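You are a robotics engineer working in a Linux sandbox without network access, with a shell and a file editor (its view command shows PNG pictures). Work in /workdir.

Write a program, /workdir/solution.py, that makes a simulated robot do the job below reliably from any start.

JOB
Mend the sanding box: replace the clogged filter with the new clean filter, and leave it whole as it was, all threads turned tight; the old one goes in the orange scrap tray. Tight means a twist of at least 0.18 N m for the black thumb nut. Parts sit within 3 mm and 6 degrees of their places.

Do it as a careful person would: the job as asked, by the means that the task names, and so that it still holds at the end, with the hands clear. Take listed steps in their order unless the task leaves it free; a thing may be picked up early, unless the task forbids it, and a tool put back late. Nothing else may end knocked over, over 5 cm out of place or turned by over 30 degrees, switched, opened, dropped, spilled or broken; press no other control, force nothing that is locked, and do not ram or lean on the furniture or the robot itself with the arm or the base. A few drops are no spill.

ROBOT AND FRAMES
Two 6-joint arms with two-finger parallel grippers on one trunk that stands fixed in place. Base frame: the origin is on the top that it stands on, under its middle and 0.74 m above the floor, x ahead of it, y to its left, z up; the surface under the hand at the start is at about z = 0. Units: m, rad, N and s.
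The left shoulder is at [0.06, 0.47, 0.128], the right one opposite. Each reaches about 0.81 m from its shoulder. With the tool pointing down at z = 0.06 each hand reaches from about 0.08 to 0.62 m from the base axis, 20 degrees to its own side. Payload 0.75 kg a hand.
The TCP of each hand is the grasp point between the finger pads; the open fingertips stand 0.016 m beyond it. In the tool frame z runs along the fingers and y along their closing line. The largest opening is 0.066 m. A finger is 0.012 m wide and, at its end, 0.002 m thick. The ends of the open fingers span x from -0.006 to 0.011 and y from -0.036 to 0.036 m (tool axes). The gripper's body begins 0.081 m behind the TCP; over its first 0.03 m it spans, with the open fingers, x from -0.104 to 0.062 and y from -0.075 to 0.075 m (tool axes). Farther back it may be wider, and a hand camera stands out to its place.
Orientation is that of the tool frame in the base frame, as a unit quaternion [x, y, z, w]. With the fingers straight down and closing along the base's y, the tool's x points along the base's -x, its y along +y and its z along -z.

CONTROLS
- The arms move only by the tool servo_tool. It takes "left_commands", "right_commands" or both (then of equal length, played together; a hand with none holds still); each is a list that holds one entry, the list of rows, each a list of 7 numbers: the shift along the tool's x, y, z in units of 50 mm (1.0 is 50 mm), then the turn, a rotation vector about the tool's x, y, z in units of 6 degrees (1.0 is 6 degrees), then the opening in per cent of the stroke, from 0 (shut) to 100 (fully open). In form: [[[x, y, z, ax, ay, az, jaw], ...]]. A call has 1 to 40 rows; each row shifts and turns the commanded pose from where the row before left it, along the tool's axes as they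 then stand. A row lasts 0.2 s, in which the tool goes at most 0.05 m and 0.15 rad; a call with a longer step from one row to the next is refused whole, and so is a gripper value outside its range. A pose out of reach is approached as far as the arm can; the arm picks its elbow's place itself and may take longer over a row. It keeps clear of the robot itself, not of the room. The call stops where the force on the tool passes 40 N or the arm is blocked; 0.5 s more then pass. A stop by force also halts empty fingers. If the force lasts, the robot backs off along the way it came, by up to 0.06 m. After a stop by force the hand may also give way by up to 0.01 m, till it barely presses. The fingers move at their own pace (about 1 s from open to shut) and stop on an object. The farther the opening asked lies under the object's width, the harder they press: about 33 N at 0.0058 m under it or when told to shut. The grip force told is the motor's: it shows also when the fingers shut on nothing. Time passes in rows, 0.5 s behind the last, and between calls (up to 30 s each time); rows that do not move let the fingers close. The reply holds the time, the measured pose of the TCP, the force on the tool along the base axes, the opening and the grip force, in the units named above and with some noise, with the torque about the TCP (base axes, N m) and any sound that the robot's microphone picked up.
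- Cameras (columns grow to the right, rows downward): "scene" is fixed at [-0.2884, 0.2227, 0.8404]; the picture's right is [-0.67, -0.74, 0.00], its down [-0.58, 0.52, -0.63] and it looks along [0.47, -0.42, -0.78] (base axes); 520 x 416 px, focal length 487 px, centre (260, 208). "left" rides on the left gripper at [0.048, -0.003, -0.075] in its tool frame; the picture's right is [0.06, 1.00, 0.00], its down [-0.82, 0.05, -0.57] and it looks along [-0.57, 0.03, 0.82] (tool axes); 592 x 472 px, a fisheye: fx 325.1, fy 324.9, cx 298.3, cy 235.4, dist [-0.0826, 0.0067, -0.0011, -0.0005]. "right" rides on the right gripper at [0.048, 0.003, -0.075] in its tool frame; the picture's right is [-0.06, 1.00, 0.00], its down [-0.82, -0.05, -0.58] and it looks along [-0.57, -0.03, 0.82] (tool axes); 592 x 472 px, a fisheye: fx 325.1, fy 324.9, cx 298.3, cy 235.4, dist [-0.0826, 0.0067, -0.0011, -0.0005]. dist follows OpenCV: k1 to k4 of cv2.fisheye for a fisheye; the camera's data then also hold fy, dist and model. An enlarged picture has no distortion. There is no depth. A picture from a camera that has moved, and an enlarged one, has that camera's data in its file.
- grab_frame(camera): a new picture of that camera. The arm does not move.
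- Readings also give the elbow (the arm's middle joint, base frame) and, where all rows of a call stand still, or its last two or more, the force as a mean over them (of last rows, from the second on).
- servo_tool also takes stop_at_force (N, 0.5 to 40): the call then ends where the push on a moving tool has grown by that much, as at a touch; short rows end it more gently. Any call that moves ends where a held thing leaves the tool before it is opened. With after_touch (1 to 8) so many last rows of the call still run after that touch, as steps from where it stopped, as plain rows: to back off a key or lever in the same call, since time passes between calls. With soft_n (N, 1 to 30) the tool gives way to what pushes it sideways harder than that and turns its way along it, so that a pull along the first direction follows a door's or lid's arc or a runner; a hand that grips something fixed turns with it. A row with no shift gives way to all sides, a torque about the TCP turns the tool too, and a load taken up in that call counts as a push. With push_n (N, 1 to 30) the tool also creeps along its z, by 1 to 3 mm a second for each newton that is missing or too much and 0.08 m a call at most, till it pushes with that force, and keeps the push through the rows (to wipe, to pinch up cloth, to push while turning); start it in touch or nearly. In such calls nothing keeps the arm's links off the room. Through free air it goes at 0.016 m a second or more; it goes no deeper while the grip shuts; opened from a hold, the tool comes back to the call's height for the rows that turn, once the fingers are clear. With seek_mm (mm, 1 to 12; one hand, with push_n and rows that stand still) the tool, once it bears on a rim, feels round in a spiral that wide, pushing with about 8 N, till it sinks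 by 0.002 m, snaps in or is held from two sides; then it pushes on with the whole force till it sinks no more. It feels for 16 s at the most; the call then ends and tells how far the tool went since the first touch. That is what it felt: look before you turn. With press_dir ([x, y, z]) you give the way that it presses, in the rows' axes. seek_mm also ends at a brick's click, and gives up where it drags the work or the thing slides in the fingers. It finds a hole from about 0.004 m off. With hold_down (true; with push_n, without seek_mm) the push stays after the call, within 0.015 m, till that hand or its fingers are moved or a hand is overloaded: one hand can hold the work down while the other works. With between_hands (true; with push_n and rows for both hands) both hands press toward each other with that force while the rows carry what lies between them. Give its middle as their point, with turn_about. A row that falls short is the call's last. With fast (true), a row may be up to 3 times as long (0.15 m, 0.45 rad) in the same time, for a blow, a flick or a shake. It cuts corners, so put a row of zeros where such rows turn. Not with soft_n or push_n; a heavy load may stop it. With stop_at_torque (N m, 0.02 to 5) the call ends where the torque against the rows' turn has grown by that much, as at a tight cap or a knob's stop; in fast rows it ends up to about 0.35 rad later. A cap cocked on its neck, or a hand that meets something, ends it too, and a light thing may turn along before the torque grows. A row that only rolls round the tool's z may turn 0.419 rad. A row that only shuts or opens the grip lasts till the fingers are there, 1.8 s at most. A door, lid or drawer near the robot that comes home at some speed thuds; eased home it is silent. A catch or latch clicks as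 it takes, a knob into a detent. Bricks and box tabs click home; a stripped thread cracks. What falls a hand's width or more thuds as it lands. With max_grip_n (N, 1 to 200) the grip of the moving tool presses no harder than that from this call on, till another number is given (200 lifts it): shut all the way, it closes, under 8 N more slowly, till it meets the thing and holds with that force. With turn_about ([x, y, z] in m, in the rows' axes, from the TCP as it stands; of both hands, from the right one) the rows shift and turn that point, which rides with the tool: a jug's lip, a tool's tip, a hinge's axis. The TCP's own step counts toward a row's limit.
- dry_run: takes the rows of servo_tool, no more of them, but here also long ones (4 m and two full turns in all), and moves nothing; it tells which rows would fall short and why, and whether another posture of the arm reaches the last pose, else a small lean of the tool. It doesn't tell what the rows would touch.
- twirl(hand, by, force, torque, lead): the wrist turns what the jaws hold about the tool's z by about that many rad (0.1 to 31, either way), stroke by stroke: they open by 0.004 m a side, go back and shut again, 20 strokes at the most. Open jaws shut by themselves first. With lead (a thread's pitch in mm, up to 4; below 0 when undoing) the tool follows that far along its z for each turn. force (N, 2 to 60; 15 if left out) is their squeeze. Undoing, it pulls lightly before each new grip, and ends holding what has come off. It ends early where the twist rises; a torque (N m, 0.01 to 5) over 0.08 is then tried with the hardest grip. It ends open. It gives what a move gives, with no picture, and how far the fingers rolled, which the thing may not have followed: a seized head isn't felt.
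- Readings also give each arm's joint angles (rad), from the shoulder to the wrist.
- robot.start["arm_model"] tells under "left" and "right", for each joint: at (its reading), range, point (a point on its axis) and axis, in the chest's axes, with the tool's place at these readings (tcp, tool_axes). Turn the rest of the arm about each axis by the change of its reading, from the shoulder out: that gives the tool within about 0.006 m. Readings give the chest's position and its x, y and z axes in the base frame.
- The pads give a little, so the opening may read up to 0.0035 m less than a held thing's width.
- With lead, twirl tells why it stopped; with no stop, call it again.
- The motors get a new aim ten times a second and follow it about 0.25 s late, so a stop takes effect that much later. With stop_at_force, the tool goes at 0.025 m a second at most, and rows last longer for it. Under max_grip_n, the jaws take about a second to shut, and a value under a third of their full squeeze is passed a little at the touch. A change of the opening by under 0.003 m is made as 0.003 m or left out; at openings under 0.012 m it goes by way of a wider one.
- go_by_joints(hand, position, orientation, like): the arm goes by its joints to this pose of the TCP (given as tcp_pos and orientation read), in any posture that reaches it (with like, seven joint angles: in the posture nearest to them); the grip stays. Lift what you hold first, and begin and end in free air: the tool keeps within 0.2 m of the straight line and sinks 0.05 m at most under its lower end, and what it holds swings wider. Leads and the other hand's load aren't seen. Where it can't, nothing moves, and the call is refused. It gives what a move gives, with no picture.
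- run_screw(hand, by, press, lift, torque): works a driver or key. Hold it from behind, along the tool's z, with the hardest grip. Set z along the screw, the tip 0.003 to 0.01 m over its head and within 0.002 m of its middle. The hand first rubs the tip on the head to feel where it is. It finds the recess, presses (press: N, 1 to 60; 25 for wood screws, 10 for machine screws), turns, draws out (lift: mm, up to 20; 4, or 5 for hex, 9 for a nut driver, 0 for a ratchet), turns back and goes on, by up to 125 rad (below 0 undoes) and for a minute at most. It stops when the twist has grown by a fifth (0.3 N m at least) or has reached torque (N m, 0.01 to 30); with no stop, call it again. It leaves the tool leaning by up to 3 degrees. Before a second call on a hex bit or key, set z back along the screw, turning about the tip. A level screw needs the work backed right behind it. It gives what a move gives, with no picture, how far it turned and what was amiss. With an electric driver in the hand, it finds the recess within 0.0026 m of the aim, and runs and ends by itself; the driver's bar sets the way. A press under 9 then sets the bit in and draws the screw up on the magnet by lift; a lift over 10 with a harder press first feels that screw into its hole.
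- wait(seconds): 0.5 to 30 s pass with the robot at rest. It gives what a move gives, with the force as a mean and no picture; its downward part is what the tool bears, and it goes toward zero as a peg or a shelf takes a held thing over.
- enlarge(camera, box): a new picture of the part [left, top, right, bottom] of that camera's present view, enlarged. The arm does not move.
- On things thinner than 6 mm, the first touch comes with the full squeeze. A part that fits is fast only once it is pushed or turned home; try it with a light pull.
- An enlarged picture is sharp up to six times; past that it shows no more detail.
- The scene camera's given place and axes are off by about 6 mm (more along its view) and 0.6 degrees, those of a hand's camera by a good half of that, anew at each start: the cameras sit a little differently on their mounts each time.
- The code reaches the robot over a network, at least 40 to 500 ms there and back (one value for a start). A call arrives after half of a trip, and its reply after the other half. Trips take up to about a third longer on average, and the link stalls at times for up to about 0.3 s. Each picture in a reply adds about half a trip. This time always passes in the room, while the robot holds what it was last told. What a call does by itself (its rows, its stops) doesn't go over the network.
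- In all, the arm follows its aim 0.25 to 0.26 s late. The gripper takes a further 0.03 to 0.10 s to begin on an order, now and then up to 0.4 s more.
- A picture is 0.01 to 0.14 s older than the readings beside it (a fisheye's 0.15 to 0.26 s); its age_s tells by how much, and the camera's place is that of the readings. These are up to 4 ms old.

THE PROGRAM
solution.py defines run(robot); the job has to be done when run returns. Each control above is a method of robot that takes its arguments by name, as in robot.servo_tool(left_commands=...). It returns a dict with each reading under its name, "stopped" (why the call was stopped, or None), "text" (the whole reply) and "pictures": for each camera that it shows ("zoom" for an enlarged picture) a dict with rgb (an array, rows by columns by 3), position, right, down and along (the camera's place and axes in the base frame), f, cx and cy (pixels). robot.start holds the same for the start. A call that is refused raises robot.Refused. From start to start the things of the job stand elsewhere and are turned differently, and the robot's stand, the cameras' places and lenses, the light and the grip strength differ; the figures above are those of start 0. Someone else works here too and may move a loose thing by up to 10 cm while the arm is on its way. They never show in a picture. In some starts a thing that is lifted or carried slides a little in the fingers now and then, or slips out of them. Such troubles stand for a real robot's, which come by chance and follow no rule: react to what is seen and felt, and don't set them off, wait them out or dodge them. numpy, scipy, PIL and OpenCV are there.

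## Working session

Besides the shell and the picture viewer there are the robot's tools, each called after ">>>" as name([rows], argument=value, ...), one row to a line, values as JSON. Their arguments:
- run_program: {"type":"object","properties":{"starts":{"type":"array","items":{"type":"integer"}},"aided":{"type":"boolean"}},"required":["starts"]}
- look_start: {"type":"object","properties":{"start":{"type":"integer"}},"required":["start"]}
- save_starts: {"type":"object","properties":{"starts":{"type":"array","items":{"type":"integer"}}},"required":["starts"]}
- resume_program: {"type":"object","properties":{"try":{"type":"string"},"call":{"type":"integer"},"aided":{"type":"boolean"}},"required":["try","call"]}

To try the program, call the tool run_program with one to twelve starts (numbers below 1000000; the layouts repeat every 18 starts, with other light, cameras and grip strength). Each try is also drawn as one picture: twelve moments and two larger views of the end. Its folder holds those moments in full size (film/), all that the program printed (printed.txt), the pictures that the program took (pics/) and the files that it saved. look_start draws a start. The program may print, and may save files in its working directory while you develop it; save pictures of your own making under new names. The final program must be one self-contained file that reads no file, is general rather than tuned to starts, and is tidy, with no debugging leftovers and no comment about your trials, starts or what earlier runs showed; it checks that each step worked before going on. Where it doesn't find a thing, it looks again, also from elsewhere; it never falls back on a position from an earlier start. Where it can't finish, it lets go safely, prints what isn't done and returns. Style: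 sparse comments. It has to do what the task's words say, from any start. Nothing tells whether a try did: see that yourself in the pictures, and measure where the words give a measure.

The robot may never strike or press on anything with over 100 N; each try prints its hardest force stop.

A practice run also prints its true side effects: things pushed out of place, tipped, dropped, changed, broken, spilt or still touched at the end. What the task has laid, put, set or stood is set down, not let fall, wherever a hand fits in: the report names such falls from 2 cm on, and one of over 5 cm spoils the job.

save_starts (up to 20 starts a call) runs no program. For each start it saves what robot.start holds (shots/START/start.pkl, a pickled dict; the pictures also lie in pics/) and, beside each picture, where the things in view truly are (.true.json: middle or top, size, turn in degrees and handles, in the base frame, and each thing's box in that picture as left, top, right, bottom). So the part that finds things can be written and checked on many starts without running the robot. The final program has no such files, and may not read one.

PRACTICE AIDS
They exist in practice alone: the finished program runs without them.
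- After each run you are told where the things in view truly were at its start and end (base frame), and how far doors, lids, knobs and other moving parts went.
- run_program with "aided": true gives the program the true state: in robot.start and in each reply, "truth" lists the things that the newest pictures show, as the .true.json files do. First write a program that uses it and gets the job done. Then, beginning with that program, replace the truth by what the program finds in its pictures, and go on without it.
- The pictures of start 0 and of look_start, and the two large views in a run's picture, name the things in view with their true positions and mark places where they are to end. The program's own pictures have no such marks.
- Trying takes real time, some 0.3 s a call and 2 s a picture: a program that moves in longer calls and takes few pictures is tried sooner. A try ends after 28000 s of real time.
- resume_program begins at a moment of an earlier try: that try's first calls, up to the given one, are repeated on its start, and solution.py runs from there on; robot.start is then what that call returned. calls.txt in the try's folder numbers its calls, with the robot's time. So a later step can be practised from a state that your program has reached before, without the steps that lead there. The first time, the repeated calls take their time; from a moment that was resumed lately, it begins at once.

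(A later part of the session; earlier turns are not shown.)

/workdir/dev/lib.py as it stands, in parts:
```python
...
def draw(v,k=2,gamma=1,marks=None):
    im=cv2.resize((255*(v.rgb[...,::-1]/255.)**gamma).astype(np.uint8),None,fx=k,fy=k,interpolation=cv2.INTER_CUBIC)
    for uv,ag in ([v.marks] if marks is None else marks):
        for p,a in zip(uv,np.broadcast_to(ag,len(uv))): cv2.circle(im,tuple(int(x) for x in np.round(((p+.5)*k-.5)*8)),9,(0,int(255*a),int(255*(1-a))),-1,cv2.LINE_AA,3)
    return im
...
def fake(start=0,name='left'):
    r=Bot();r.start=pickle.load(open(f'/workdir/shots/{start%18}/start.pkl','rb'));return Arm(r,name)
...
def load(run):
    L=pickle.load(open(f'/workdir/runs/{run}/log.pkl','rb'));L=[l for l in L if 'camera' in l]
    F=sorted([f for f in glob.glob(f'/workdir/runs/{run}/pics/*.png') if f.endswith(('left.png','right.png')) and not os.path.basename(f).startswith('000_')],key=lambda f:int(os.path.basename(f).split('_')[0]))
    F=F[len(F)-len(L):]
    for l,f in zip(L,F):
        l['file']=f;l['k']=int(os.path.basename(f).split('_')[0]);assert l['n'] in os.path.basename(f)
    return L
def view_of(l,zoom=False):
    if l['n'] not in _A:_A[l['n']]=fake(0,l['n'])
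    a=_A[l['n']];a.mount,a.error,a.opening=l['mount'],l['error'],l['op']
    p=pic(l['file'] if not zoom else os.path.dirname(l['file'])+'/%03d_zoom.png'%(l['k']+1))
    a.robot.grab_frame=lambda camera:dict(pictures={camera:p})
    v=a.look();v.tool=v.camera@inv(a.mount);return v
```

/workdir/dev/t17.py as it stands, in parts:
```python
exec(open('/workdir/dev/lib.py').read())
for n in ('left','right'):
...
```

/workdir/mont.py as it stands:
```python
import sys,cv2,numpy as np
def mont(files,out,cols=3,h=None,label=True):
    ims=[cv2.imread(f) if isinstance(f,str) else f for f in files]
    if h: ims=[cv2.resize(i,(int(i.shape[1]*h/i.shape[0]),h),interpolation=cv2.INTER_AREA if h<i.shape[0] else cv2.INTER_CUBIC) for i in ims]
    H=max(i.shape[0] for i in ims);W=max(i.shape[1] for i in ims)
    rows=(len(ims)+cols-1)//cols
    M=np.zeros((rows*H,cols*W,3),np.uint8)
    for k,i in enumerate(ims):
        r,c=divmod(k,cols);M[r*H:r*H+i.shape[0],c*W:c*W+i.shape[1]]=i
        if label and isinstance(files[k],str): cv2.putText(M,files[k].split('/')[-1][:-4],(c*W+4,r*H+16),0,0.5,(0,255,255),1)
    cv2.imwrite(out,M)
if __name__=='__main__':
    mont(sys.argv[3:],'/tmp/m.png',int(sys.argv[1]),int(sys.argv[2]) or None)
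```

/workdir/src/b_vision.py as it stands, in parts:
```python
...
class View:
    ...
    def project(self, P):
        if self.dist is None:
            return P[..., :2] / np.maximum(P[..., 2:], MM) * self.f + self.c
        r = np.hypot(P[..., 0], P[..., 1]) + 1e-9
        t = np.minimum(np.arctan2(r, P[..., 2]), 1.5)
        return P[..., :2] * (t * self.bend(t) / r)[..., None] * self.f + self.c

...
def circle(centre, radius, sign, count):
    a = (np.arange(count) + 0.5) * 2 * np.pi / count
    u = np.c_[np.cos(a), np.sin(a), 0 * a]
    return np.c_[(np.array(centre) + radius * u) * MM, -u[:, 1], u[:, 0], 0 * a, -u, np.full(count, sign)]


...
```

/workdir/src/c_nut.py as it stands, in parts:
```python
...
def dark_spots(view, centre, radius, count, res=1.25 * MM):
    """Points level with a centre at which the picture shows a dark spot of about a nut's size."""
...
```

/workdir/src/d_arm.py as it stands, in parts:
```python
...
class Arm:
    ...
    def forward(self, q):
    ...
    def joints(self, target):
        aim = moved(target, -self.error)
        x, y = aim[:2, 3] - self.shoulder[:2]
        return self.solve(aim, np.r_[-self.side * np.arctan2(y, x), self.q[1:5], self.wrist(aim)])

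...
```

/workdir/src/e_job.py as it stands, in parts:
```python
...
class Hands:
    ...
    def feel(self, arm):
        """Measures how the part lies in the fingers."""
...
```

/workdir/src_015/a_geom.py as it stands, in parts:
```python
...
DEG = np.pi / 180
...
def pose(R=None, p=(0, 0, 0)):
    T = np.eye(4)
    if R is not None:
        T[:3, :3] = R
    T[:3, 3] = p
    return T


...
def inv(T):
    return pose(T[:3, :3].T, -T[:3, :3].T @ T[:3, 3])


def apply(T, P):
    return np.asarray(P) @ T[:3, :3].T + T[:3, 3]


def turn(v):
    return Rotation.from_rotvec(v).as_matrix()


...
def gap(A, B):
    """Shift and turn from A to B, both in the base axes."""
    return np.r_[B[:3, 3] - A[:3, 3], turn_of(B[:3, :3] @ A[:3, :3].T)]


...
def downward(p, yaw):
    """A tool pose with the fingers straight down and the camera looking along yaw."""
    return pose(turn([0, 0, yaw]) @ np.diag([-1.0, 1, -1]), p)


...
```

```bash
cd /workdir; for s in 27 29 32 1 4; do echo == $s; grep -h "stance\|MISHAP\|lowered" runs/016_start$s/notes.txt | sed 's/\[\(0\.\)/[\1/g' | cut -c1-175 | grep -v "lowered.*0.10[0-9]\]" | head -24; done
```

```text
== 27
98 156 MISHAP the left nut slipped out of the fingers
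110 175 stance [270.74   0.  ] axis [-0. -0.  1.] [([0.16, 0.033, 0.1], -136.0, 0), ([0.16, -0.123, 0.094], -90.0, 0)]
148 230 l lowered left nut [ 0.22 -0.89 -3.91 -0.37 -0.21  0.03] aim -7.5 [0.9 0.1 6.9] [([0.301, -0.021, 0.018], -136.0, 1), ([0.16, -0.123, 0.094], -90.0, 0)]
240 375 MISHAP the right nut slipped out of the fingers
250 392 stance [90.69  0.  ] axis [ 0.    0.01 -1.  ] [([0.301, -0.021, 0.018], -136.0, 0), ([0.319, -0.106, 0.018], -15.0, 180)]
278 435 r lowered right nut [-0.15  1.03  3.55  0.35  0.11  0.06] aim 1.5 [-0.8 -1.5  7.6] [([0.301, -0.021, 0.018], -136.0, 0), ([0.292, -0.066, 0.022], -14.0, 160)]
292 460 stance [360.73   0.  ] axis [-0.    0.01  1.  ] [([0.301, -0.021, 0.018], -136.0, 0), ([0.292, -0.062, 0.018], -15.0, 180)]
316 494 MISHAP the left nut slipped out of the fingers
327 513 stance [270.65   0.  ] axis [-0.01 -0.01  1.  ] [([0.302, -0.018, 0.018], -131.0, 0), ([0.292, -0.062, 0.018], -15.0, 180)]
358 559 l lowered left nut [ 0.49  0.27  1.35 -0.05 -0.17  0.16] aim -1.5 [-0.8  3.5  9.3] [([0.16, 0.033, 0.1], -133.0, 0), ([0.292, -0.062, 0.018], -15.0, 180)]
459 738 stance [360.72   0.  ] axis [ 0.01 -0.   -1.  ] [([0.16, 0.033, 0.094], -152.0, 0), ([0.292, -0.062, 0.018], -15.0, 180)]
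492 792 r lowered right nut [ 0.37  1.71  4.47  0.66 -0.25 -0.43] aim -1.5 [-0.2  0.4  6.7] [([0.16, 0.033, 0.094], -152.0, 0), ([0.304, -0.019, 0.023], 73.0, 156)]
505 817 stance [270.64   0.  ] axis [-0.01  0.   -1.  ] [([0.16, 0.033, 0.094], -152.0, 0), ([0.303, -0.015, 0.018], 74.0, 180)]
526 852 MISHAP the right nut slipped out of the fingers
536 872 stance [270.74   0.  ] axis [-0.01 -0.01 -1.  ] [([0.16, 0.033, 0.094], -152.0, 0), ([0.301, 0.12, 0.018], 75.0, 180)]
572 928 l lowered right nut [ 0.55 -0.16 -2.51 -0.06  0.08  0.32] aim -4.5 [-7.9 -1.5  6.5] [([0.16, 0.033, 0.094], -152.0, 0), ([0.534, 0.503, 0.015], 71.0, 138)]
581 940 stance [-90.  35.] axis [-0.01 -0.02 -1.  ] [([0.16, 0.033, 0.094], -152.0, 0), ([0.534, 0.502, 0.008], 75.0, 180)]
612 993 l lowered right nut [ 1.6   0.19 -1.33 -0.05 -0.54 -0.29] aim -7.5 [-0.2  1.2  5.8] [([0.16, 0.033, 0.094], -152.0, 0), ([0.535, 0.504, 0.015], 29.0, 99)]
621 1006 stance [91.98  0.  ] axis [ 0.03 -1.    0.04] [([0.16, 0.033, 0.094], -152.0, 0), ([0.542, 0.506, 0.014], -180.0, 90)]
652 1062 l lowered right nut [-0.25  0.78 -4.31  0.32  0.13  0.06] aim -6.0 [-4.5 -0.5  5.7] [([0.16, 0.033, 0.094], -152.0, 0), ([0.534, 0.496, 0.012], 63.0, 52)]
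663 1077 stance [360.74   0.  ] axis [0.01 0.   1.  ] [([0.16, 0.033, 0.094], -152.0, 0), ([0.533, 0.491, 0.008], 75.0, 0)]
708 1149 l lowered right nut [ 0.88 -2.07 -4.08 -0.89 -0.53 -0.21] aim -10.5 [ 1.3 -1.4  7.2] [([0.16, 0.033, 0.094], -152.0, 0), ([0.312, -0.025, 0.018], -16.0, 1)]
724 1176 stance [90.6  0. ] axis [-0.    0.01  1.  ] [([0.16, 0.033, 0.094], -152.0, 0), ([0.312, -0.025, 0.018], -16.0, 0)]
766 1226 r lowered right nut [-0.51  0.04 -0.22  0.03 -0.07 -0.47] aim -1.5 [0.3 1.4 8.1] [([0.16, 0.033, 0.094], -152.0, 0), ([0.16, -0.123, 0.1], -16.0, 0)]
== 29
90 140 MISHAP the left nut slipped out of the fingers
101 156 stance [270.2   0. ] axis [-0. -0.  1.] [([0.16, 0.033, 0.1], -133.0, 0), ([0.16, -0.123, 0.094], -90.0, 0)]
137 206 l lowered left nut [-0.34  0.21 -1.71  0.07 -0.01 -0.05] aim -3.0 [ 0.4 -1.7  8. ] [([0.302, -0.02, 0.018], -133.0, 1), ([0.16, -0.123, 0.094], -90.0, 0)]
223 339 MISHAP the right nut slipped out of the fingers
234 357 stance [180.06   0.  ] axis [-0.01  0.01  1.  ] [([0.301, -0.018, 0.018], -134.0, 0), ([0.284, -0.105, 0.018], -134.0, 0)]
262 401 r lowered right nut [-0.88 -0.29 -2.56 -0.05  0.13  0.04] aim -3.0 [ 0.4 -0.5  6.1] [([0.301, -0.018, 0.018], -134.0, 0), ([0.303, -0.07, 0.018], 135.0, 1)]
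277 425 stance [270.1   0. ] axis [-0.   -0.01  1.  ] [([0.301, -0.018, 0.018], -134.0, 0), ([0.303, -0.07, 0.018], 135.0, 0)]
293 448 MISHAP the left nut slipped out of the fingers
303 462 stance [262.86   0.  ] axis [ 0.12  0.99 -0.02] [([0.25, 0.081, 0.024], -8.0, 90), ([0.303, -0.07, 0.018], 135.0, 0)]
337 511 l lowered left nut [ 0.4  -0.99 -3.21 -0.13 -0.12 -0.18] aim -6.0 [ 0.4 -4.   8.7] [([0.529, 0.494, 0.013], -54.0, 56), ([0.303, -0.07, 0.018], 135.0, 0)]
348 525 stance [360.22   0.  ] axis [ 0.01 -0.02  1.  ] [([0.531, 0.481, 0.008], -75.0, 0), ([0.303, -0.07, 0.018], 135.0, 0)]
398 593 l lowered left nut [-0.32 -0.58 -0.08 -0.01  0.02  0.06] aim -1.5 [-0.4  2.4  5.9] [([0.16, 0.033, 0.1], -165.0, 0), ([0.303, -0.07, 0.018], 135.0, 0)]
486 753 stance [360.04   0.  ] axis [0. 0. 1.] [([0.16, 0.032, 0.094], 165.0, 0), ([0.303, -0.07, 0.018], 135.0, 0)]
502 778 MISHAP the right nut slipped out of the fingers
513 794 stance [359.92   0.  ] axis [0.   0.03 1.  ] [([0.16, 0.032, 0.094], 165.0, 0), ([0.188, -0.073, 0.095], -154.0, 0)]
551 845 r lowered right nut [-0.35  0.05 -0.35 -0.19  0.01 -0.01] aim 0.0 [0.2 0.6 6. ] [([0.16, 0.032, 0.094], 164.0, 0), ([0.16, -0.124, 0.1], -64.0, 0)]
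== 32
104 156 l lowered left nut [-0.33 -0.13 -3.04 -0.13  0.12  0.09] aim -4.5 [-0.7 -0.8  8.3] [([0.302, 0.016, 0.018], -146.0, 0), ([0.16, -0.123, 0.094], -90.0, 0)]
205 303 r lowered right nut [ 0.55 -0.56 -0.51  0.1  -0.1  -0.17] aim -3.0 [-1.3 -2.3  6.7] [([0.302, 0.016, 0.018], -145.0, 0), ([0.298, -0.105, 0.018], -141.0, 1)]
221 329 stance [270.44   0.  ] axis [0.01 0.   1.  ] [([0.302, 0.016, 0.018], -145.0, 0), ([0.298, -0.105, 0.018], -140.0, 0)]
238 352 MISHAP the left nut slipped out of the fingers
248 368 stance [180.47   0.  ] axis [ 0. -0.  1.] [([0.268, 0.006, 0.018], -136.0, 0), ([0.298, -0.105, 0.018], -140.0, 0)]
523 663 l lowered left nut [ 1.09 -0.14  0.31 -0.23 -0.24  0.05] aim -1.5 [2.6 1.  8.5] [([0.16, 0.033, 0.1], -45.0, 0), ([0.298, -0.105, 0.018], -140.0, 0)]
624 844 stance [90.31  0.  ] axis [ 0. -0.  1.] [([0.16, 0.033, 0.094], -76.0, 0), ([0.299, -0.105, 0.018], -140.0, 0)]
643 867 MISHAP the right nut slipped out of the fingers
653 884 stance [360.36   0.  ] axis [ 0. -0. -1.] [([0.16, 0.033, 0.094], -76.0, 0), ([0.259, -0.117, 0.018], -28.0, 180)]
677 922 r lowered right nut [-0.12  0.39  2.86  0.05  0.06  0.15] aim 1.5 [-1.  -2.   6.9] [([0.16, 0.033, 0.094], -76.0, 0), ([0.303, -0.02, 0.022], 60.0, 157)]
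690 946 stance [270.45   0.  ] axis [-0.01  0.01 -1.  ] [([0.16, 0.033, 0.094], -76.0, 0), ([0.303, -0.016, 0.018], 63.0, 180)]
723 1000 l lowered right nut [ 0.64 -0.27 -6.16 -0.28 -0.3  -0.13] aim -9.0 [1.6 2.1 8.9] [([0.16, 0.033, 0.094], -76.0, 0), ([0.535, 0.502, 0.015], 54.0, 137)]
732 1012 stance [-90.  35.] axis [-0.    0.01 -1.  ] []
773 1069 l lowered right nut [ 1.57 -0.24 -5.53 -0.09 -0.84 -0.16] aim -13.5 [-0.8  0.4  6.7] [([0.16, 0.033, 0.094], -76.0, 0), ([0.536, 0.502, 0.015], 22.0, 102)]
782 1081 stance [90.06  0.  ] axis [ 0.   -1.    0.03] [([0.16, 0.033, 0.094], -76.0, 0), ([0.537, 0.505, 0.014], -1.0, 90)]
822 1140 l lowered right nut [ 0.02 -0.23 -5.5   0.1   0.13 -0.  ] aim -9.0 [-1.2 -2.9  8.5] [([0.16, 0.033, 0.094], -76.0, 0), ([0.534, 0.495, 0.012], 115.0, 53)]
832 1153 stance [360.45   0.  ] axis [ 0. -0.  1.] [([0.16, 0.033, 0.094], -76.0, 0), ([0.533, 0.486, 0.008], 105.0, 0)]
871 1211 l lowered right nut [-0.22  0.54 -3.64  0.26  0.11  0.19] aim -4.5 [ 1.5 -2.6  7.5] [([0.16, 0.033, 0.094], -76.0, 0), ([0.311, -0.02, 0.018], 15.0, 1)]
887 1237 stance [90.3  0. ] axis [ 0. -0.  1.] [([0.16, 0.033, 0.094], -76.0, 0), ([0.311, -0.02, 0.018], 15.0, 0)]
923 1278 r lowered right nut [ 0.48  0.5  -0.69  0.11 -0.07 -0.04] aim -3.0 [-0.4 -1.1 13.8] [([0.16, 0.033, 0.094], -76.0, 0), ([0.16, -0.123, 0.1], 15.0, 0)]
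== 1
106 165 l lowered left nut [ 0.14 -0.1  -1.86 -0.01 -0.05  0.16] aim -4.5 [ 0.3  0.3 12.5] [([0.303, 0.066, 0.018], -141.0, 0), ([0.16, -0.073, 0.094], -90.0, 0)]
201 311 MISHAP the right nut slipped out of the fingers
213 330 stance [360.48   0.  ] axis [-0.  0.  1.] [([0.303, 0.067, 0.018], -141.0, 0), ([0.278, -0.064, 0.018], -130.0, 0)]
248 383 r lowered right nut [ 1.08  1.28 -0.92  0.32 -0.29  0.15] aim -4.5 [-0.7 -2.3  6.3] [([0.303, 0.067, 0.018], -141.0, 0), ([0.303, -0.019, 0.018], -42.0, 1)]
263 408 stance [270.34   0.  ] axis [0.   0.01 1.  ] [([0.303, 0.067, 0.018], -141.0, 0), ([0.303, -0.02, 0.018], -42.0, 0)]
304 458 l lowered left nut [ 0.43 -0.41 -0.13 -0.25 -0.05  0.2 ] aim -1.5 [ 1.2 -1.7  9.4] [([0.16, 0.083, 0.1], -138.0, 0), ([0.303, -0.02, 0.018], -42.0, 0)]
401 636 stance [360.79   0.  ] axis [-0.   -0.01  1.  ] [([0.16, 0.083, 0.094], -158.0, 0), ([0.303, -0.02, 0.018], -42.0, 0)]
420 664 MISHAP the right nut slipped out of the fingers
432 683 stance [360.5   0. ] axis [-0.    0.01  1.  ] [([0.16, 0.083, 0.094], -158.0, 0), ([0.292, -0.022, 0.018], -36.0, 0)]
473 740 r lowered right nut [-0.27 -0.08  0.02  0.15 -0.01 -0.14] aim -1.5 [-2.3 -8.5  5.7] [([0.16, 0.083, 0.094], -158.0, 0), ([0.16, -0.073, 0.1], 47.0, 0)]
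== 4
97 157 l lowered left nut [-0.17 -0.72  0.41 -0.27 -0.01 -0.08] aim 0.0 [ 1.2 -0.1  8. ] [([0.3, 0.014, 0.018], -145.0, 0), ([0.16, -0.123, 0.094], -90.0, 0)]
199 316 r lowered right nut [-0.22  0.7  -1.79  0.12  0.09  0.13] aim -4.5 [-0.8 -0.1  9.1] [([0.3, 0.014, 0.018], -145.0, 0), ([0.3, -0.105, 0.018], -144.0, 0)]
216 343 stance [270.51   0.  ] axis [0. 0. 1.] [([0.3, 0.014, 0.018], -145.0, 0), ([0.3, -0.105, 0.018], -144.0, 0)]
247 383 l lowered left nut [-0.55  0.39  1.44  0.29  0.05 -0.19] aim 1.5 [-0.2 -1.1 12.6] [([0.16, 0.033, 0.1], -145.0, 0), ([0.3, -0.105, 0.018], -144.0, 0)]
348 564 stance [90.26  0.  ] axis [ 0. -0.  1.] [([0.161, 0.033, 0.094], -180.0, 0), ([0.3, -0.104, 0.018], -144.0, 0)]
366 588 MISHAP the right nut slipped out of the fingers
376 606 stance [90.23  0.  ] axis [-0.01  0.01  1.  ] [([0.161, 0.033, 0.094], -180.0, 0), ([0.3, -0.105, 0.018], -136.0, 0)]
410 655 r lowered right nut [-0.03  0.09 -0.52  0.13  0.04  0.15] aim 0.0 [0.9 1.3 8.6] [([0.161, 0.033, 0.094], -180.0, 0), ([0.16, -0.123, 0.1], -135.0, 0)]
```

```bash
cd /workdir && awk '/===== fitting and tightening the left/{p=1} p' runs/016_start33/notes.txt | cut -c1-200 | tail -32; tail -32 runs/016_start33/trace.txt | cut -c1-170 | head -20
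```

```text
283 497 ===== fitting and tightening the left nut
287 504 l sees box 0.61 573 [161.47 -42.95  84.04] 90.24 tilt 0.15 err [ 0.03 -0.28 -0.8 ]
289 508 l sees left nut 0.63 100 [301.41 -14.5   26.25] -90.15 tilt 0.28 err [ 0.05 -0.12 -0.8 ]
289 508 stance [360.24   0.  ] axis [-0. -0.  1.] [([0.301, -0.016, 0.018], 129.0, 0), ([0.301, -0.07, 0.018], -138.0, 0)]
292 515 l sees left nut 0.63 96 [300.73 -15.24  25.41] 0.24 tilt 0.08 err [ 0.05 -0.12 -0.8 ]
295 520 l sees left nut 0.57 94 [301.23 -15.4   24.82] 0.24 tilt 0.17 err [ 0.05 -0.12 -0.8 ]
297 523 l sees left nut 0.52 95 [301.07 -15.42  24.62] 0.24 tilt 0.16 err [ 0.05 -0.12 -0.8 ]
298 525 l grips left nut 26.2 [ 0.87  0.53  2.12 -0.05  0.1   0.  ]
303 533 l feels left nut 0.72 72 [ 0.87  0.05  1.82 -0.05 -0.82  0.  ]
305 539 DROP left nut [161.8 -13.1 198.4]
306 541 MISHAP the left nut slipped out of the fingers
312 548 l sees box 0.61 573 [161.31 -43.02  83.66] 90.24 tilt 0.19 err [ 0.05 -0.12 -0.8 ]
314 552 l sees no left nut
316 559 l sees left nut 0.5 121 [236.7  -46.    10.87] 92.4 tilt 25.86 err [-0.01 -0.31 -0.8 ] TRUE [([0.175, -0.017, 0.095], 62.0, 0), ([0.301, -0.07, 0.018], -138.0, 0)]
318 564 l sees no left nut
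322 573 l sees no left nut
325 581 l sees no left nut
327 586 l sees no left nut
329 592 l sees no left nut
331 598 l sees left nut 0.56 103 [ 246.47 -332.93   22.57] -83.4 tilt 37.59 err [-0.01 -0.31 -0.8 ] TRUE [([0.175, -0.017, 0.095], 62.0, 0), ([0.301, -0.07, 0.018], -138.0, 0)]
339 613 MISHAP the left hand presses against something
348 626 l sees box 0.61 573 [161.63 -42.49  83.92] 90.26 tilt 0.08 err [-0.01 -0.31 -0.8 ]
355 638 MISHAP the left hand falls short of its aim
361 646 l sees box 0.6 573 [161.74 -42.37  83.75] 90.26 tilt 0.14 err [-0.   -0.39 -0.8 ]
368 656 MISHAP the left hand falls short of its aim
374 665 l sees box 0.61 573 [161.94 -42.49  83.83] 90.25 tilt 0.3 err [ 0.12 -0.46 -0.8 ]
381 675 MISHAP the left hand falls short of its aim
388 685 l sees box 0.61 573 [161.46 -42.46  83.89] 90.23 tilt 0.15 err [ 0.01 -0.19 -0.8 ]
395 696 MISHAP the left hand falls short of its aim
395 696 GIVE UP the left hand falls short of its aim
368 656.0 l step [201.9 -69.1 159.6] miss [-44.57 163.83 -70.4   -0.12  -0.06   0.01] lead [ -3.  17. -10.  -0.  -2.  -5.] F [-1.6  6.1 -1.6] op 65.3
370 658.5 l step [200.1 -65.9 158. ] miss [ -1.8    3.3  -11.6    1.22   0.56  -0.16] lead [-1. 17. -7.  2.  2.  5.] F [ 0.3  2.6 -0.8] op 65.3
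371 660.4 l step [200.1 -58.7 159.8] miss [ -1.8   10.5  -19.8    1.78   0.31   0.33] lead [ -0.  21. -10.  -2.   7.   2.] F [  2.7 -10.3   2.2] op 65.3
372 663.0 l step [196.7 -51.7 202.1] miss [-5.2  17.5  12.5  -1.7  -0.39 -0.17] lead [  2. -17. -10.   2.   2.  -2.] F [-1.1  0.2 -1.3] op 65.3
373 664.9 l step [162.1 -12.5 191.3] miss [ 0.35 -0.36 -2.39 -0.05 -0.14  0.24] lead [  2. -17.   7.   4.  -2.   2.] F [ 2.  -6.8  1.1] op 65.3
375 668.4 l step [201.2 -66.6 168.7] miss [-45.27 166.33 -61.3   -0.32  -0.35  -0.15] lead [-2. 17. -7. -2.  2. -2.] F [-1.5  5.9 -1.4] op 65.3
376 669.6 l step [203.8 -69.4 157.8] miss [-42.67 163.53 -72.2   -0.16   0.14   0.09] lead [ -2.  17. -10.   2.  -2.   2.] F [-0.2 -1.8  1.5] op 65.3
377 670.8 l step [203.6 -66.4 157.2] miss [-42.87 166.53 -72.8    0.9    0.05   0.02] lead [  2. -21.   6.  -2.   2.   3.] F [ 2.4 -7.5  1.2] op 65.3
378 671.9 l step [202.1 -68.9 159.1] miss [-44.37 164.03 -70.9   -0.08   0.05   0.01] lead [  2. -17. -10.   2.  -2.   2.] F [ 0.3  0.2 -1.2] op 65.3
379 672.9 l step [202.4 -67.7 157.3] miss [-44.07 165.23 -72.7    0.41   0.05   0.01] lead [ -2. -18. -10.  -2.   2.  -3.] F [ 1.6 -8.7  1.3] op 65.3
380 674.1 l step [202.7 -68.1 159.6] miss [-43.77 164.83 -70.4    0.09  -0.11  -0.15] lead [ -2. -17.   1.  -0.  -7.  -2.] F [ 2.1 -7.6  1.7] op 65.3
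381 675.1 l step [202.7 -68.7 156.8] miss [-43.77 164.23 -73.2    0.09  -0.11   0.01] lead [ -2.  -7. -10.   4.  -2.   2.] F [-0.2  0.4 -1.6] op 65.3
383 678.0 l step [201.6 -65.4 175.5] miss [-1.1   3.2   5.8  -0.16  0.   -0.  ] lead [-1. 17. -7.  1.  2.  1.] F [-0.5  2.6 -0.3] op 65.3
384 679.1 l step [201.6 -64.2 153.4] miss [ -1.1    4.4  -26.3    2.27   0.63   0.01] lead [ -1.  21. -10.  -4.   7.   1.] F [ 2.3 -7.9  0. ] op 65.3
385 682.1 l step [199.9 -53.2 213.3] miss [-2.8  15.4  23.6  -2.52 -0.87  0.08] lead [  0. -17. -10.  -2.   2.   2.] F [-0.2  1.8 -2.3] op 65.3
386 683.8 l step [162.1 -13.9 185.1] miss [ 0.8  -1.2  -8.79  0.9   0.21 -0.07] lead [  2. -17.   7.   2.  -2.   2.] F [ 1.3 -7.8  2.1] op 65.3
387 685.0 l step [161.1 -12.2 194.5] miss [-0.2   0.5   0.61 -0.16  0.14 -0.15] lead [  2. -17. -10.  -1.   5.   5.] F [ 1.8 -3.  -1.1] op 65.3
389 688.6 l step [202.1 -65.  168.9] miss [-44.37 167.93 -61.1   -0.28  -0.2    0.17] lead [-2. 17. -7. -2.  2. -2.] F [-2.5  6.2 -2.6] op 65.3
390 689.8 l step [203.3 -69.6 162.9] miss [-43.17 163.33 -67.1   -0.36  -0.12   0.01] lead [-0. 17. 10.  2. -7. -2.] F [-0.2  0.9  1.4] op 65.3
391 690.9 l step [203.6 -70.2 160. ] miss [-42.87 162.73 -70.    -0.28  -0.04   0.01] lead [ 3. 21. -5. -5.  6. -1.] F [ 0.3 -1.4  0.8] op 65.3
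```

```bash
cd /workdir && awk '$1>=248 && $1<=525' runs/016_start32/notes.txt | grep -v "sees box" | cut -c1-165 | head -24; python3 - <<'E'
exec(open('/workdir/dev/lib.py').read())
L=[l for l in load('016_start33') if l['call'] in (314,316,322,325)]
for i,l in enumerate(L):
    v=view_of(l);im=draw(v,1,.7,[]);c=np.r_[apply(v.tool,(-0.06,0,0))[:2],0.05]
    for k,s in enumerate(dark_spots(v,c,0.2,6)):
        uv=v.project(apply(inv(v.camera),s)).astype(int);cv2.circle(im,tuple(map(int,uv)),22,(0,0,255),1);cv2.putText(im,str(k),(int(uv[0])+22,int(uv[1])),0,.5,(0,0,255))
    cv2.imwrite('/tmp/c%d.png'%i,im)
os.system('python3 mont.py 2 472 /tmp/c[0-3].png')
E
```

```text
248 368 l sees left nut 0.72 87 [271.27  10.42  23.6 ] 0.01 tilt 0.16 err [-1.83  0.44  1.56] TRUE [([0.268, 0.006, 0.018], -136.0, 0), ([0.298, -0.105, 0.018], -140
248 368 stance [180.47   0.  ] axis [ 0. -0.  1.] [([0.268, 0.006, 0.018], -136.0, 0), ([0.298, -0.105, 0.018], -140.0, 0)]
251 378 l sees left nut 0.66 93 [271.21  11.1   21.16] -179.53 tilt 0.02 err [-1.83  0.44  1.56]
254 381 l sees left nut 0.59 94 [271.95  11.    22.36] -179.53 tilt 0.07 err [-1.83  0.44  1.56]
256 382 l sees left nut 0.5 94 [271.39  10.65  21.06] -179.53 tilt 0.06 err [-1.83  0.44  1.56]
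257 384 l grips left nut 26.0 [ 1.53 -1.94  1.36  0.35  0.12 -0.  ]
262 391 l feels left nut 0.61 73 [ 2.14 -0.02  1.99  0.37 -0.48 -0.  ]
267 399 l feels left nut 0.66 73 [ 2.12  0.02  2.06  0.38 -0.94 -0.  ]
277 408 l lowered left nut [ 0.04  1.01  8.24  0.18  0.11 -0.04] aim 7.5 [-0.2 -0.1 12.3] [([0.161, 0.036, 0.109], -45.0, 1), ([0.298, -0.105, 0.018], -140.0, 0)]
280 411 l feels left nut 0.65 73 [ 2.22 -0.    1.86  0.37 -0.57 -0.  ]
295 427 l lowered left nut [ 0.23 -0.29  6.05 -0.07 -0.14  0.09] aim 3.0 [-1.2 -0.7  8.6] [([0.161, 0.033, 0.108], -45.0, 1), ([0.298, -0.105, 0.018], -140.0, 0)]
298 430 l feels left nut 0.67 73 [ 2.2   0.01  1.88  0.32 -0.82 -0.  ]
306 438 l lowered left nut [-0.08  0.44  7.88 -0.11 -0.04  0.06] aim 6.0 [ 0.1  0.  14.7] [([0.161, 0.035, 0.109], -45.0, 0), ([0.298, -0.105, 0.018], -140.0, 0)]
309 440 l feels left nut 0.65 73 [ 2.18 -0.    1.95  0.3  -0.48 -0.  ]
325 457 l lowered left nut [ 0.49 -1.5   7.64 -0.64  0.13  0.28] aim 4.5 [ 0.2 -0.2 12.4] [([0.161, 0.031, 0.109], -45.0, 1), ([0.298, -0.105, 0.018], -140.0, 0)]
328 460 l feels left nut 0.63 73 [ 2.16  0.01  1.99  0.23 -0.38 -0.  ]
339 472 l lowered left nut [-0.18 -0.16  8.62  0.03 -0.04 -0.01] aim 7.5 [-0.4  2.8  9.9] [([0.162, 0.034, 0.109], -45.0, 0), ([0.298, -0.105, 0.018], -140.0, 0)]
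342 474 l feels left nut 0.63 73 [ 2.17 -0.02  1.96  0.2  -0.55 -0.  ]
350 483 l lowered left nut [ 0.76  0.03  7.72 -0.12  0.04  0.12] aim 6.0 [-0.9 -1.5 13.3] [([0.162, 0.035, 0.109], -45.0, 0), ([0.298, -0.105, 0.018], -140.0, 0)]
353 486 l feels left nut 0.63 73 [ 2.11  0.    2.04  0.19 -0.49 -0.  ]
361 494 l lowered left nut [ 0.23  0.1   7.51 -0.17 -0.18 -0.01] aim 6.0 [ 0.3 -0.5  8. ] [([0.161, 0.036, 0.109], -45.0, 0), ([0.298, -0.105, 0.018], -140.0, 0)]
364 496 l feels left nut 0.68 73 [ 2.04  0.01  2.2   0.17 -0.59 -0.  ]
376 509 l lowered left nut [-0.23 -0.19  9.44 -0.22 -0.03 -0.04] aim 6.0 [-0.3  1.5 11.8] [([0.16, 0.035, 0.109], -45.0, 0), ([0.298, -0.105, 0.018], -140.0, 0)]
379 512 l feels left nut 0.67 73 [ 2.12  0.05  2.06  0.19 -0.97 -0.  ]
```

View /tmp/m.png

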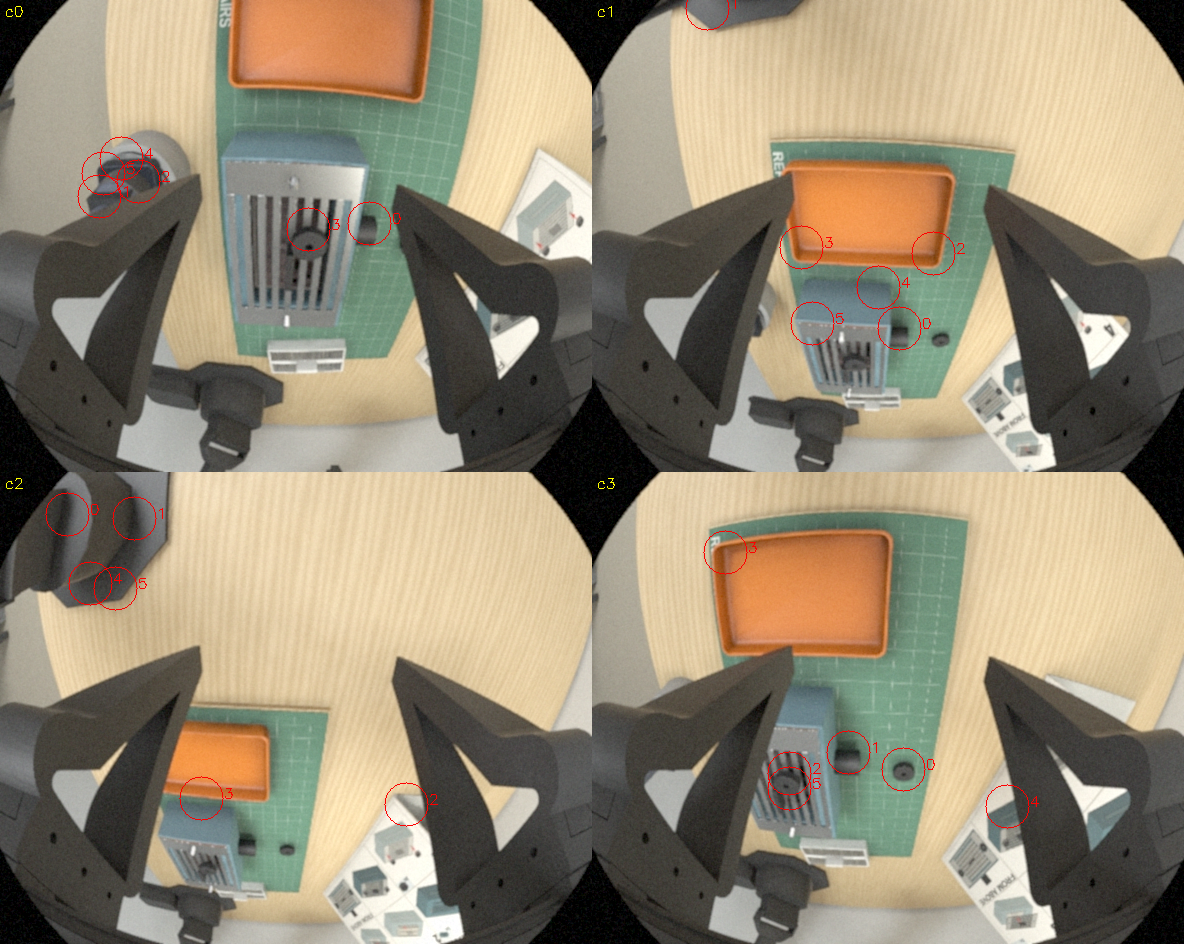

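```bash
cd /workdir && cat > dev/t18.py <<'E'
import re,glob,ast,sys
for r in sorted(sum([glob.glob('/workdir/runs/%s_*'%k) for k in sys.argv[1:]],[])):
    out={};feel=None
    for l in open(r+'/notes.txt'):
        if 'feels' in l and 'nut' in l: feel=[float(x) for x in l[l.index('[')+1:l.index(']')].split()]
        if 'lowered' in l and 'nut' in l and '[([' in l:
            T=ast.literal_eval(l[l.index('[(['):]);m=[float(x) for x in l[l.index('[')+1:l.index(']')].split()]
            side=l.split()[4]
            for c,_,_ in T:
                if c[2]>0.097:
                    ys=(0.033,0.083) if side=='left' else (-0.123,-0.073)
                    dy=min((c[1]-y for y in ys),key=abs)
                    if abs(dy)<.01: out.setdefault(side,[]).append('(%d,%d|%.1f,%.1f)%s'%(round(c[0]*1e3-160),round(dy*1e3),m[0],m[1],'ok' if m[2]<5 else '')+(' f%.1f,%.1f'%(feel[0],feel[2]) if side not in out else ''))
    print(r[14:],' ; '.join(k[0]+str(len(v))+' '+' '.join(v[:4]) for k,v in out.items()))
E
python3 dev/t18.py 013 014 016; awk '$1>=262 && $1<=300' runs/016_start32/notes.txt | grep "sees box" | cut -c1-150;  awk '$1>=262 && $1<=297' runs/016_start32/trace.txt | cut -c1-170
```

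```text
013_start0 l6 (1,-1|0.4,-0.4) (1,-1|0.7,-0.8) (1,-1|0.5,-0.2) (1,-3|0.9,-1.2) ; r1 (0,0|0.2,1.2)ok
013_start1 
013_start2 l1 (0,-1|-1.1,0.0)ok ; r2 (1,-4|0.2,-0.3) (1,-3|-0.3,0.7)ok
013_start3 l1 (0,0|0.1,0.1)ok ; r1 (0,-1|-0.6,0.0)ok
013_start5 l7 (1,-3|0.3,-1.0) (1,-1|0.1,0.2) (1,-1|0.2,0.3) (1,-2|-0.1,0.5) ; r3 (2,-2|0.7,0.1) (2,-2|0.8,0.1) (1,-1|-0.5,0.9)ok
013_start7 l1 (0,0|0.6,-0.0)ok ; r1 (0,-1|-0.5,0.4)ok
014_start19 l1 (0,0|-0.7,-0.1)ok ; r4 (1,-2|0.0,0.9) (2,-2|0.6,0.2) (1,-3|0.2,0.2) (0,-1|-0.4,0.7)ok
014_start22 l1 (0,0|-0.9,-0.1)ok ; r1 (1,-1|0.0,0.8)ok
014_start24 l4 (-1,1|-0.3,-0.5) (-1,2|0.3,0.3) (0,2|0.4,0.5) (0,0|0.8,-0.4)ok ; r2 (0,3|0.2,2.0) (0,1|-0.1,0.5)ok
014_start26 l1 (0,0|-0.2,-0.2)ok ; r2 (12,2|0.9,-0.6) (11,4|-0.0,0.8)ok
014_start27 
014_start28 l3 (1,-1|0.1,-0.4) (1,-1|0.2,-0.8) (0,0|-0.4,0.9)ok ; r1 (0,-1|-0.9,0.7)ok
014_start29 
014_start30 l3 (2,0|1.1,0.2) (1,0|0.3,0.0) (0,0|-0.3,-0.4)ok ; r1 (0,-1|-0.4,0.2)ok
014_start31 l2 (1,0|-0.1,-0.8) (0,0|-0.6,-1.0)ok ; r2 (1,0|0.5,0.3) (0,1|-0.6,0.8)ok
014_start32 l1 (0,1|-0.2,-1.5)ok
014_start33 
014_start35 l1 (-1,1|0.2,0.4)ok ; r5 (2,-1|0.5,-0.1) (0,-1|-1.1,-0.5) (1,-2|-0.8,-0.8) (2,2|-0.2,0.9)
016_start1 l1 (0,0|0.4,-0.4)ok ; r1 (0,0|-0.3,-0.1)ok
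016_start27 l1 (0,0|0.5,0.3)ok ; r2 (1,0|-0.0,0.4) (0,0|-0.5,0.0)ok
016_start29 l1 (0,0|-0.3,-0.6)ok ; r1 (0,-1|-0.3,0.1)ok
016_start32 l18 (1,3|0.0,1.0) (1,0|0.2,-0.3) (1,2|-0.1,0.4) (1,-2|0.5,-1.5) ; r1 (0,0|0.5,0.5)ok
016_start33 
016_start4 l1 (0,0|-0.6,0.4)ok ; r1 (0,0|-0.0,0.1)ok
265 396 l sees box 0.6 329 [164.41 -40.33  80.54] 90.88 tilt 0.16 err [-1.83  0.44  1.56]
270 402 l sees box 0.6 343 [165.35 -40.01  80.27] 90.33 tilt 0.42 err [-1.68  0.49  1.56]
272 403 l sees box 0.61 339 [165.33 -39.94  80.67] 90.29 tilt 0.04 err [-1.86  0.11  1.55]
282 412 l sees box 0.61 332 [165.3  -41.09  82.38] 90.32 tilt 0.45 err [-1.87  0.07  1.55]
300 431 l sees box 0.59 336 [165.26 -39.72  80.06] 90.35 tilt 0.45 err [-1.45  0.22  1.55]
263 392.7 l step [273.1  12.5 161.2] miss [-0.2  -0.1   1.2  -0.11 -0.11  0.23] lead [ -0. -17.  -7.   2.   2.  -2.] F [-0.2  0.4 -2.9] op 26.0
264 395.9 l step [164.2  -9.2 189.5] miss [ 0.66  1.16  0.35  0.04 -0.46 -0.61] lead [  2. -17. -10.   2.   2.   2.] F [ 1.  -1.1 -1. ] op 26.0
266 398.8 l step [162.2  40.3 146.2] miss [-0.93  0.26  1.2  -0.12 -0.11  0.26] lead [ -2. -17.   7.   2.  -2.  -6.] F [ 2.3 -5.8  1.2] op 26.0
268 401.2 l step [163.1  40.6 127.7] miss [-0.1   0.88  2.27 -0.27 -0.12  0.02] lead [-2. 17.  7. -2. -2. -2.] F [ 0.3 -0.6  1.2] op 26.0
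269 402.0 l step [163.2  40.4 124.2] miss [ 0.    0.68 -1.23  0.38  0.05 -0.15] lead [-1. 17. -7.  3.  2.  1.] F [-1.5  5.7 -1.7] op 26.0
271 403.3 l step [164.8  40.2 124.7] miss [-0.5   0.56 -0.8   0.03 -0.02 -0.08] lead [-2. 18. -7.  2.  5. -2.] F [-1.2  5.4 -1.6] op 26.0
273 404.7 l step [165.7  37.7 123.6] miss [ 0.74 -2.39  1.94 -0.63 -0.06 -0.04] lead [-2. 17. 10.  2. -2.  1.] F [ 0.2 -1.4  1.9] op 26.0
274 405.5 l step [165.3  39.8 122.6] miss [ 0.34 -0.29  0.94 -0.14 -0.05 -0.04] lead [ 2. 13.  7. -2.  2.  2.] F [ 0.1 -1.9  1.5] op 26.0
275 406.5 l step [165.1  40.7 119.5] miss [ 0.14  0.61 -0.66  0.18  0.11 -0.04] lead [ 2. 16.  6. -3. -4.  4.] F [ 1.6 -1.9  1.7] op 26.0
276 407.4 l step [165.   40.9 119.1] miss [ 0.04  0.81  0.44  0.18  0.11 -0.04] lead [ 2. 12.  7. -4. -7.  4.] F [ 0.  -0.3  1.3] op 26.0
277 408.2 l step [165.   41.1 117.9] miss [ 0.04  1.01  0.74  0.18  0.11 -0.04] lead [ 3. 18.  7. -4. -8.  4.] F [-0.2 -0.1 12.3] op 26.0
278 409.0 l step [165.   41.  117.9] miss [-0.  -0.1 -0.  -0.  -0.  -0. ] lead [ 1. 12.  5. -2. -2.  1.] F [ 0.3 -0.4  5.5] op 26.0
279 411.0 l step [165.2  42.2 121.2] miss [ 0.2   1.2  -2.7   0.65 -0.15 -0.  ] lead [ -0. -21.  -7.   4.   2.  -1.] F [ 0.2  0.8 -2.8] op 26.0
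281 412.4 l step [165.3  40.2 124.4] miss [ 0.21  0.14 -1.45  0.48 -0.12 -0.04] lead [ -3. -17.  -7.   2.  -2.  -3.] F [ 0.4  0.  -3. ] op 26.0
283 413.8 l step [163.8  37.9 125.1] miss [-0.97 -1.49  2.15 -0.57  0.33  0.09] lead [ -0. -17.   7.   2.  -2.   3.] F [ 1.5 -6.9  1.5] op 26.0
284 415.4 l step [165.5  41.6 121.5] miss [ 0.73  2.21 -1.45  0.17 -0.22  0.09] lead [ 2. 21.  7. -2.  7.  2.] F [-0.2 -1.1  1.3] op 26.0
285 416.4 l step [164.4  38.9 125.5] miss [-0.37 -0.49  2.55  0.08  0.18  0.09] lead [ 2. 17. -7.  2.  2. -2.] F [ 0.3  5.8 -1.1] op 26.0
286 417.7 l step [165.5  38.9 120.9] miss [ 0.73 -0.49 -2.05 -0.31 -0.23 -0.07] lead [  1. -17.   7.  -2.  -2.  -2.] F [ 1.7 -5.4  1.1] op 26.0
287 418.7 l step [164.8  40.6 123.2] miss [ 0.03  1.21  0.25  0.33 -0.06 -0.16] lead [  1. -11.  -7.   5.   2.   4.] F [-0.8  1.9 -2.7] op 26.0
288 419.6 l step [163.5  37.7 123.4] miss [-1.27 -1.69  0.45 -0.4   0.18  0.25] lead [ -1. -12.  -3.   2.  -2.   2.] F [ 0.1 -0.2 -1.7] op 26.0
289 420.6 l step [164.8  38.9 123.8] miss [ 0.03 -0.49  0.85 -0.07 -0.15 -0.24] lead [ -3. -11.   9.  -2.   2.  -2.] F [ 1.  -3.7 -0.3] op 26.0
290 422.0 l step [164.9  39.2 123.4] miss [ 0.13 -0.19  1.95 -0.07 -0.14  0.09] lead [-2. 19. 10.  5. -6. -1.] F [-0.1 -1.1  1.9] op 26.0
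291 422.9 l step [165.1  38.3 122.5] miss [ 0.33 -1.09  2.55 -0.31 -0.23  0.09] lead [-2. 19. 12.  5. -4. -5.] F [ 0.3 -1.3  1.9] op 26.0
292 424.1 l step [164.1  38.6 119.4] miss [-0.67 -0.79  0.95 -0.24  0.18  0.09] lead [-2. 18.  8. -2. -2. -3.] F [-0.5  0.8  0.5] op 26.0
293 424.9 l step [164.8  39.2 118.4] miss [ 0.03 -0.19  1.45  0.01 -0.22  0.09] lead [-3. 18. 10.  1. -6. -6.] F [ 0.3 -2.9  2.1] op 26.0
294 425.7 l step [165.1  38.7 118. ] miss [ 0.33 -0.69  2.55 -0.23 -0.15  0.09] lead [-2. 20. 11.  4. -5. -4.] F [ 0.7 -1.5  1.1] op 26.0
295 426.9 l step [165.   39.1 117. ] miss [ 0.23 -0.29  3.05 -0.07 -0.14  0.09] lead [ -2.  20.  13.   5. -10.  -5.] F [-1.2 -0.7  8.6] op 26.0
296 427.8 l step [164.8  39.1 116.8] miss [-0.2 -0.  -0.2 -0.  -0.  -0. ] lead [-1. 12.  4.  2. -1. -2.] F [-0.1  1.5  1.8] op 26.0
297 429.6 l step [164.6  39.1 122. ] miss [-0.2  -0.   -0.8   0.24  0.09 -0.  ] lead [ -1. -17.  -7.   1.   2.  -2.] F [-0.4  0.9 -3.4] op 26.0
```

```bash
cd /workdir && grep -l seek dev/*.py src*/*.py runs/*/calls.txt 2>/dev/null; grep -h seek dev/*.py | head; grep -n "lowered.*grille\|ends" runs/014_*/notes.txt | grep -c ends; for d in runs/01[34]_*; do echo -n "$(grep -c ends $d/notes.txt) "; done; sed -n 275,280p runs/016_start32/calls.txt | cut -c1-200
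```

```text
dev/fing2.py
dev/vis.py
def seekd(v,uv,n,reach):
                uv,nn=across(v,inv(cam(i,X)),E);off,w=seekd(v,uv,nn,rr);tg=uv+nn*off[:,None];w=w>0
            off,w=seekd(v,uv,nn,reach*(1 if v.k is None else .6)) if reach>10 else seek(v,uv,nn,E[:,9],reach)
def seek(v,uv,n,sign,reach):
        e,uv,n=E[ok],uv[ok],n[ok];off,st=seek(v,uv,n,e[:,9],reach);w0=st**2/(st**2+36)
18
2 0 54 3 2 2 2 2 2 2 0 2 0 2 2 2 0 2 275 406.5 s servo_tool
276 407.4 s servo_tool
277 408.2 s servo_tool
278 409.0 s servo_tool
279 411.0 s servo_tool
280 411.2 s grab_frame
```

```bash
cd /workdir && cat > dev/t19.py <<'E'
exec(open('/workdir/dev/lib.py').read())
a=fake(1,'left')
for z in (0.03,0.07,0.11,0.13,0.145,0.16,0.19,0.21,0.23):
    out=[]
    for lean in (0,5,10):
        best=0
        for r in np.arange(0.4,0.7,0.005):
            T=downward((0.06,0.47-r,z),-np.pi/2)@pose(turn([0,-lean*DEG,0]));q=a.joints(T);U,J=a.forward(q)
            if np.abs(gap(T,U)).max()<1e-4 and (q>a.limits[:,0]+.03).all() and (q<a.limits[:,1]-.03).all(): best=r;qq=q
        out.append('%.3f'%best)
    print(z,out,qq)
E
python3 dev/t19.py; grep -h "falls short" runs/01[34]_*/notes.txt | wc -l
```

```text
0.03 ['0.595', '0.610', '0.630'] [ 1.57  1.12  0.38  0.    1.47 -0.  ]
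0.07 ['0.585', '0.605', '0.620'] [ 1.57  1.02  0.44  0.    1.51 -0.  ]
0.11 ['0.575', '0.595', '0.610'] [ 1.57  0.97  0.41  0.    1.59 -0.  ]
0.13 ['0.570', '0.585', '0.605'] [ 1.57  0.96  0.36  0.    1.65 -0.  ]
0.145 ['0.565', '0.580', '0.600'] [ 1.57  0.94  0.34  0.    1.69 -0.  ]
0.16 ['0.555', '0.575', '0.595'] [ 1.57  0.94  0.29  0.    1.74 -0.  ]
0.19 ['0.545', '0.560', '0.580'] [ 1.57  0.84  0.37  0.    1.75 -0.  ]
0.21 ['0.535', '0.550', '0.570'] [ 1.57  0.81  0.37  0.    1.79 -0.  ]
0.23 ['0.525', '0.540', '0.560'] [ 1.57  0.79  0.34  0.    1.84 -0.  ]
0
```

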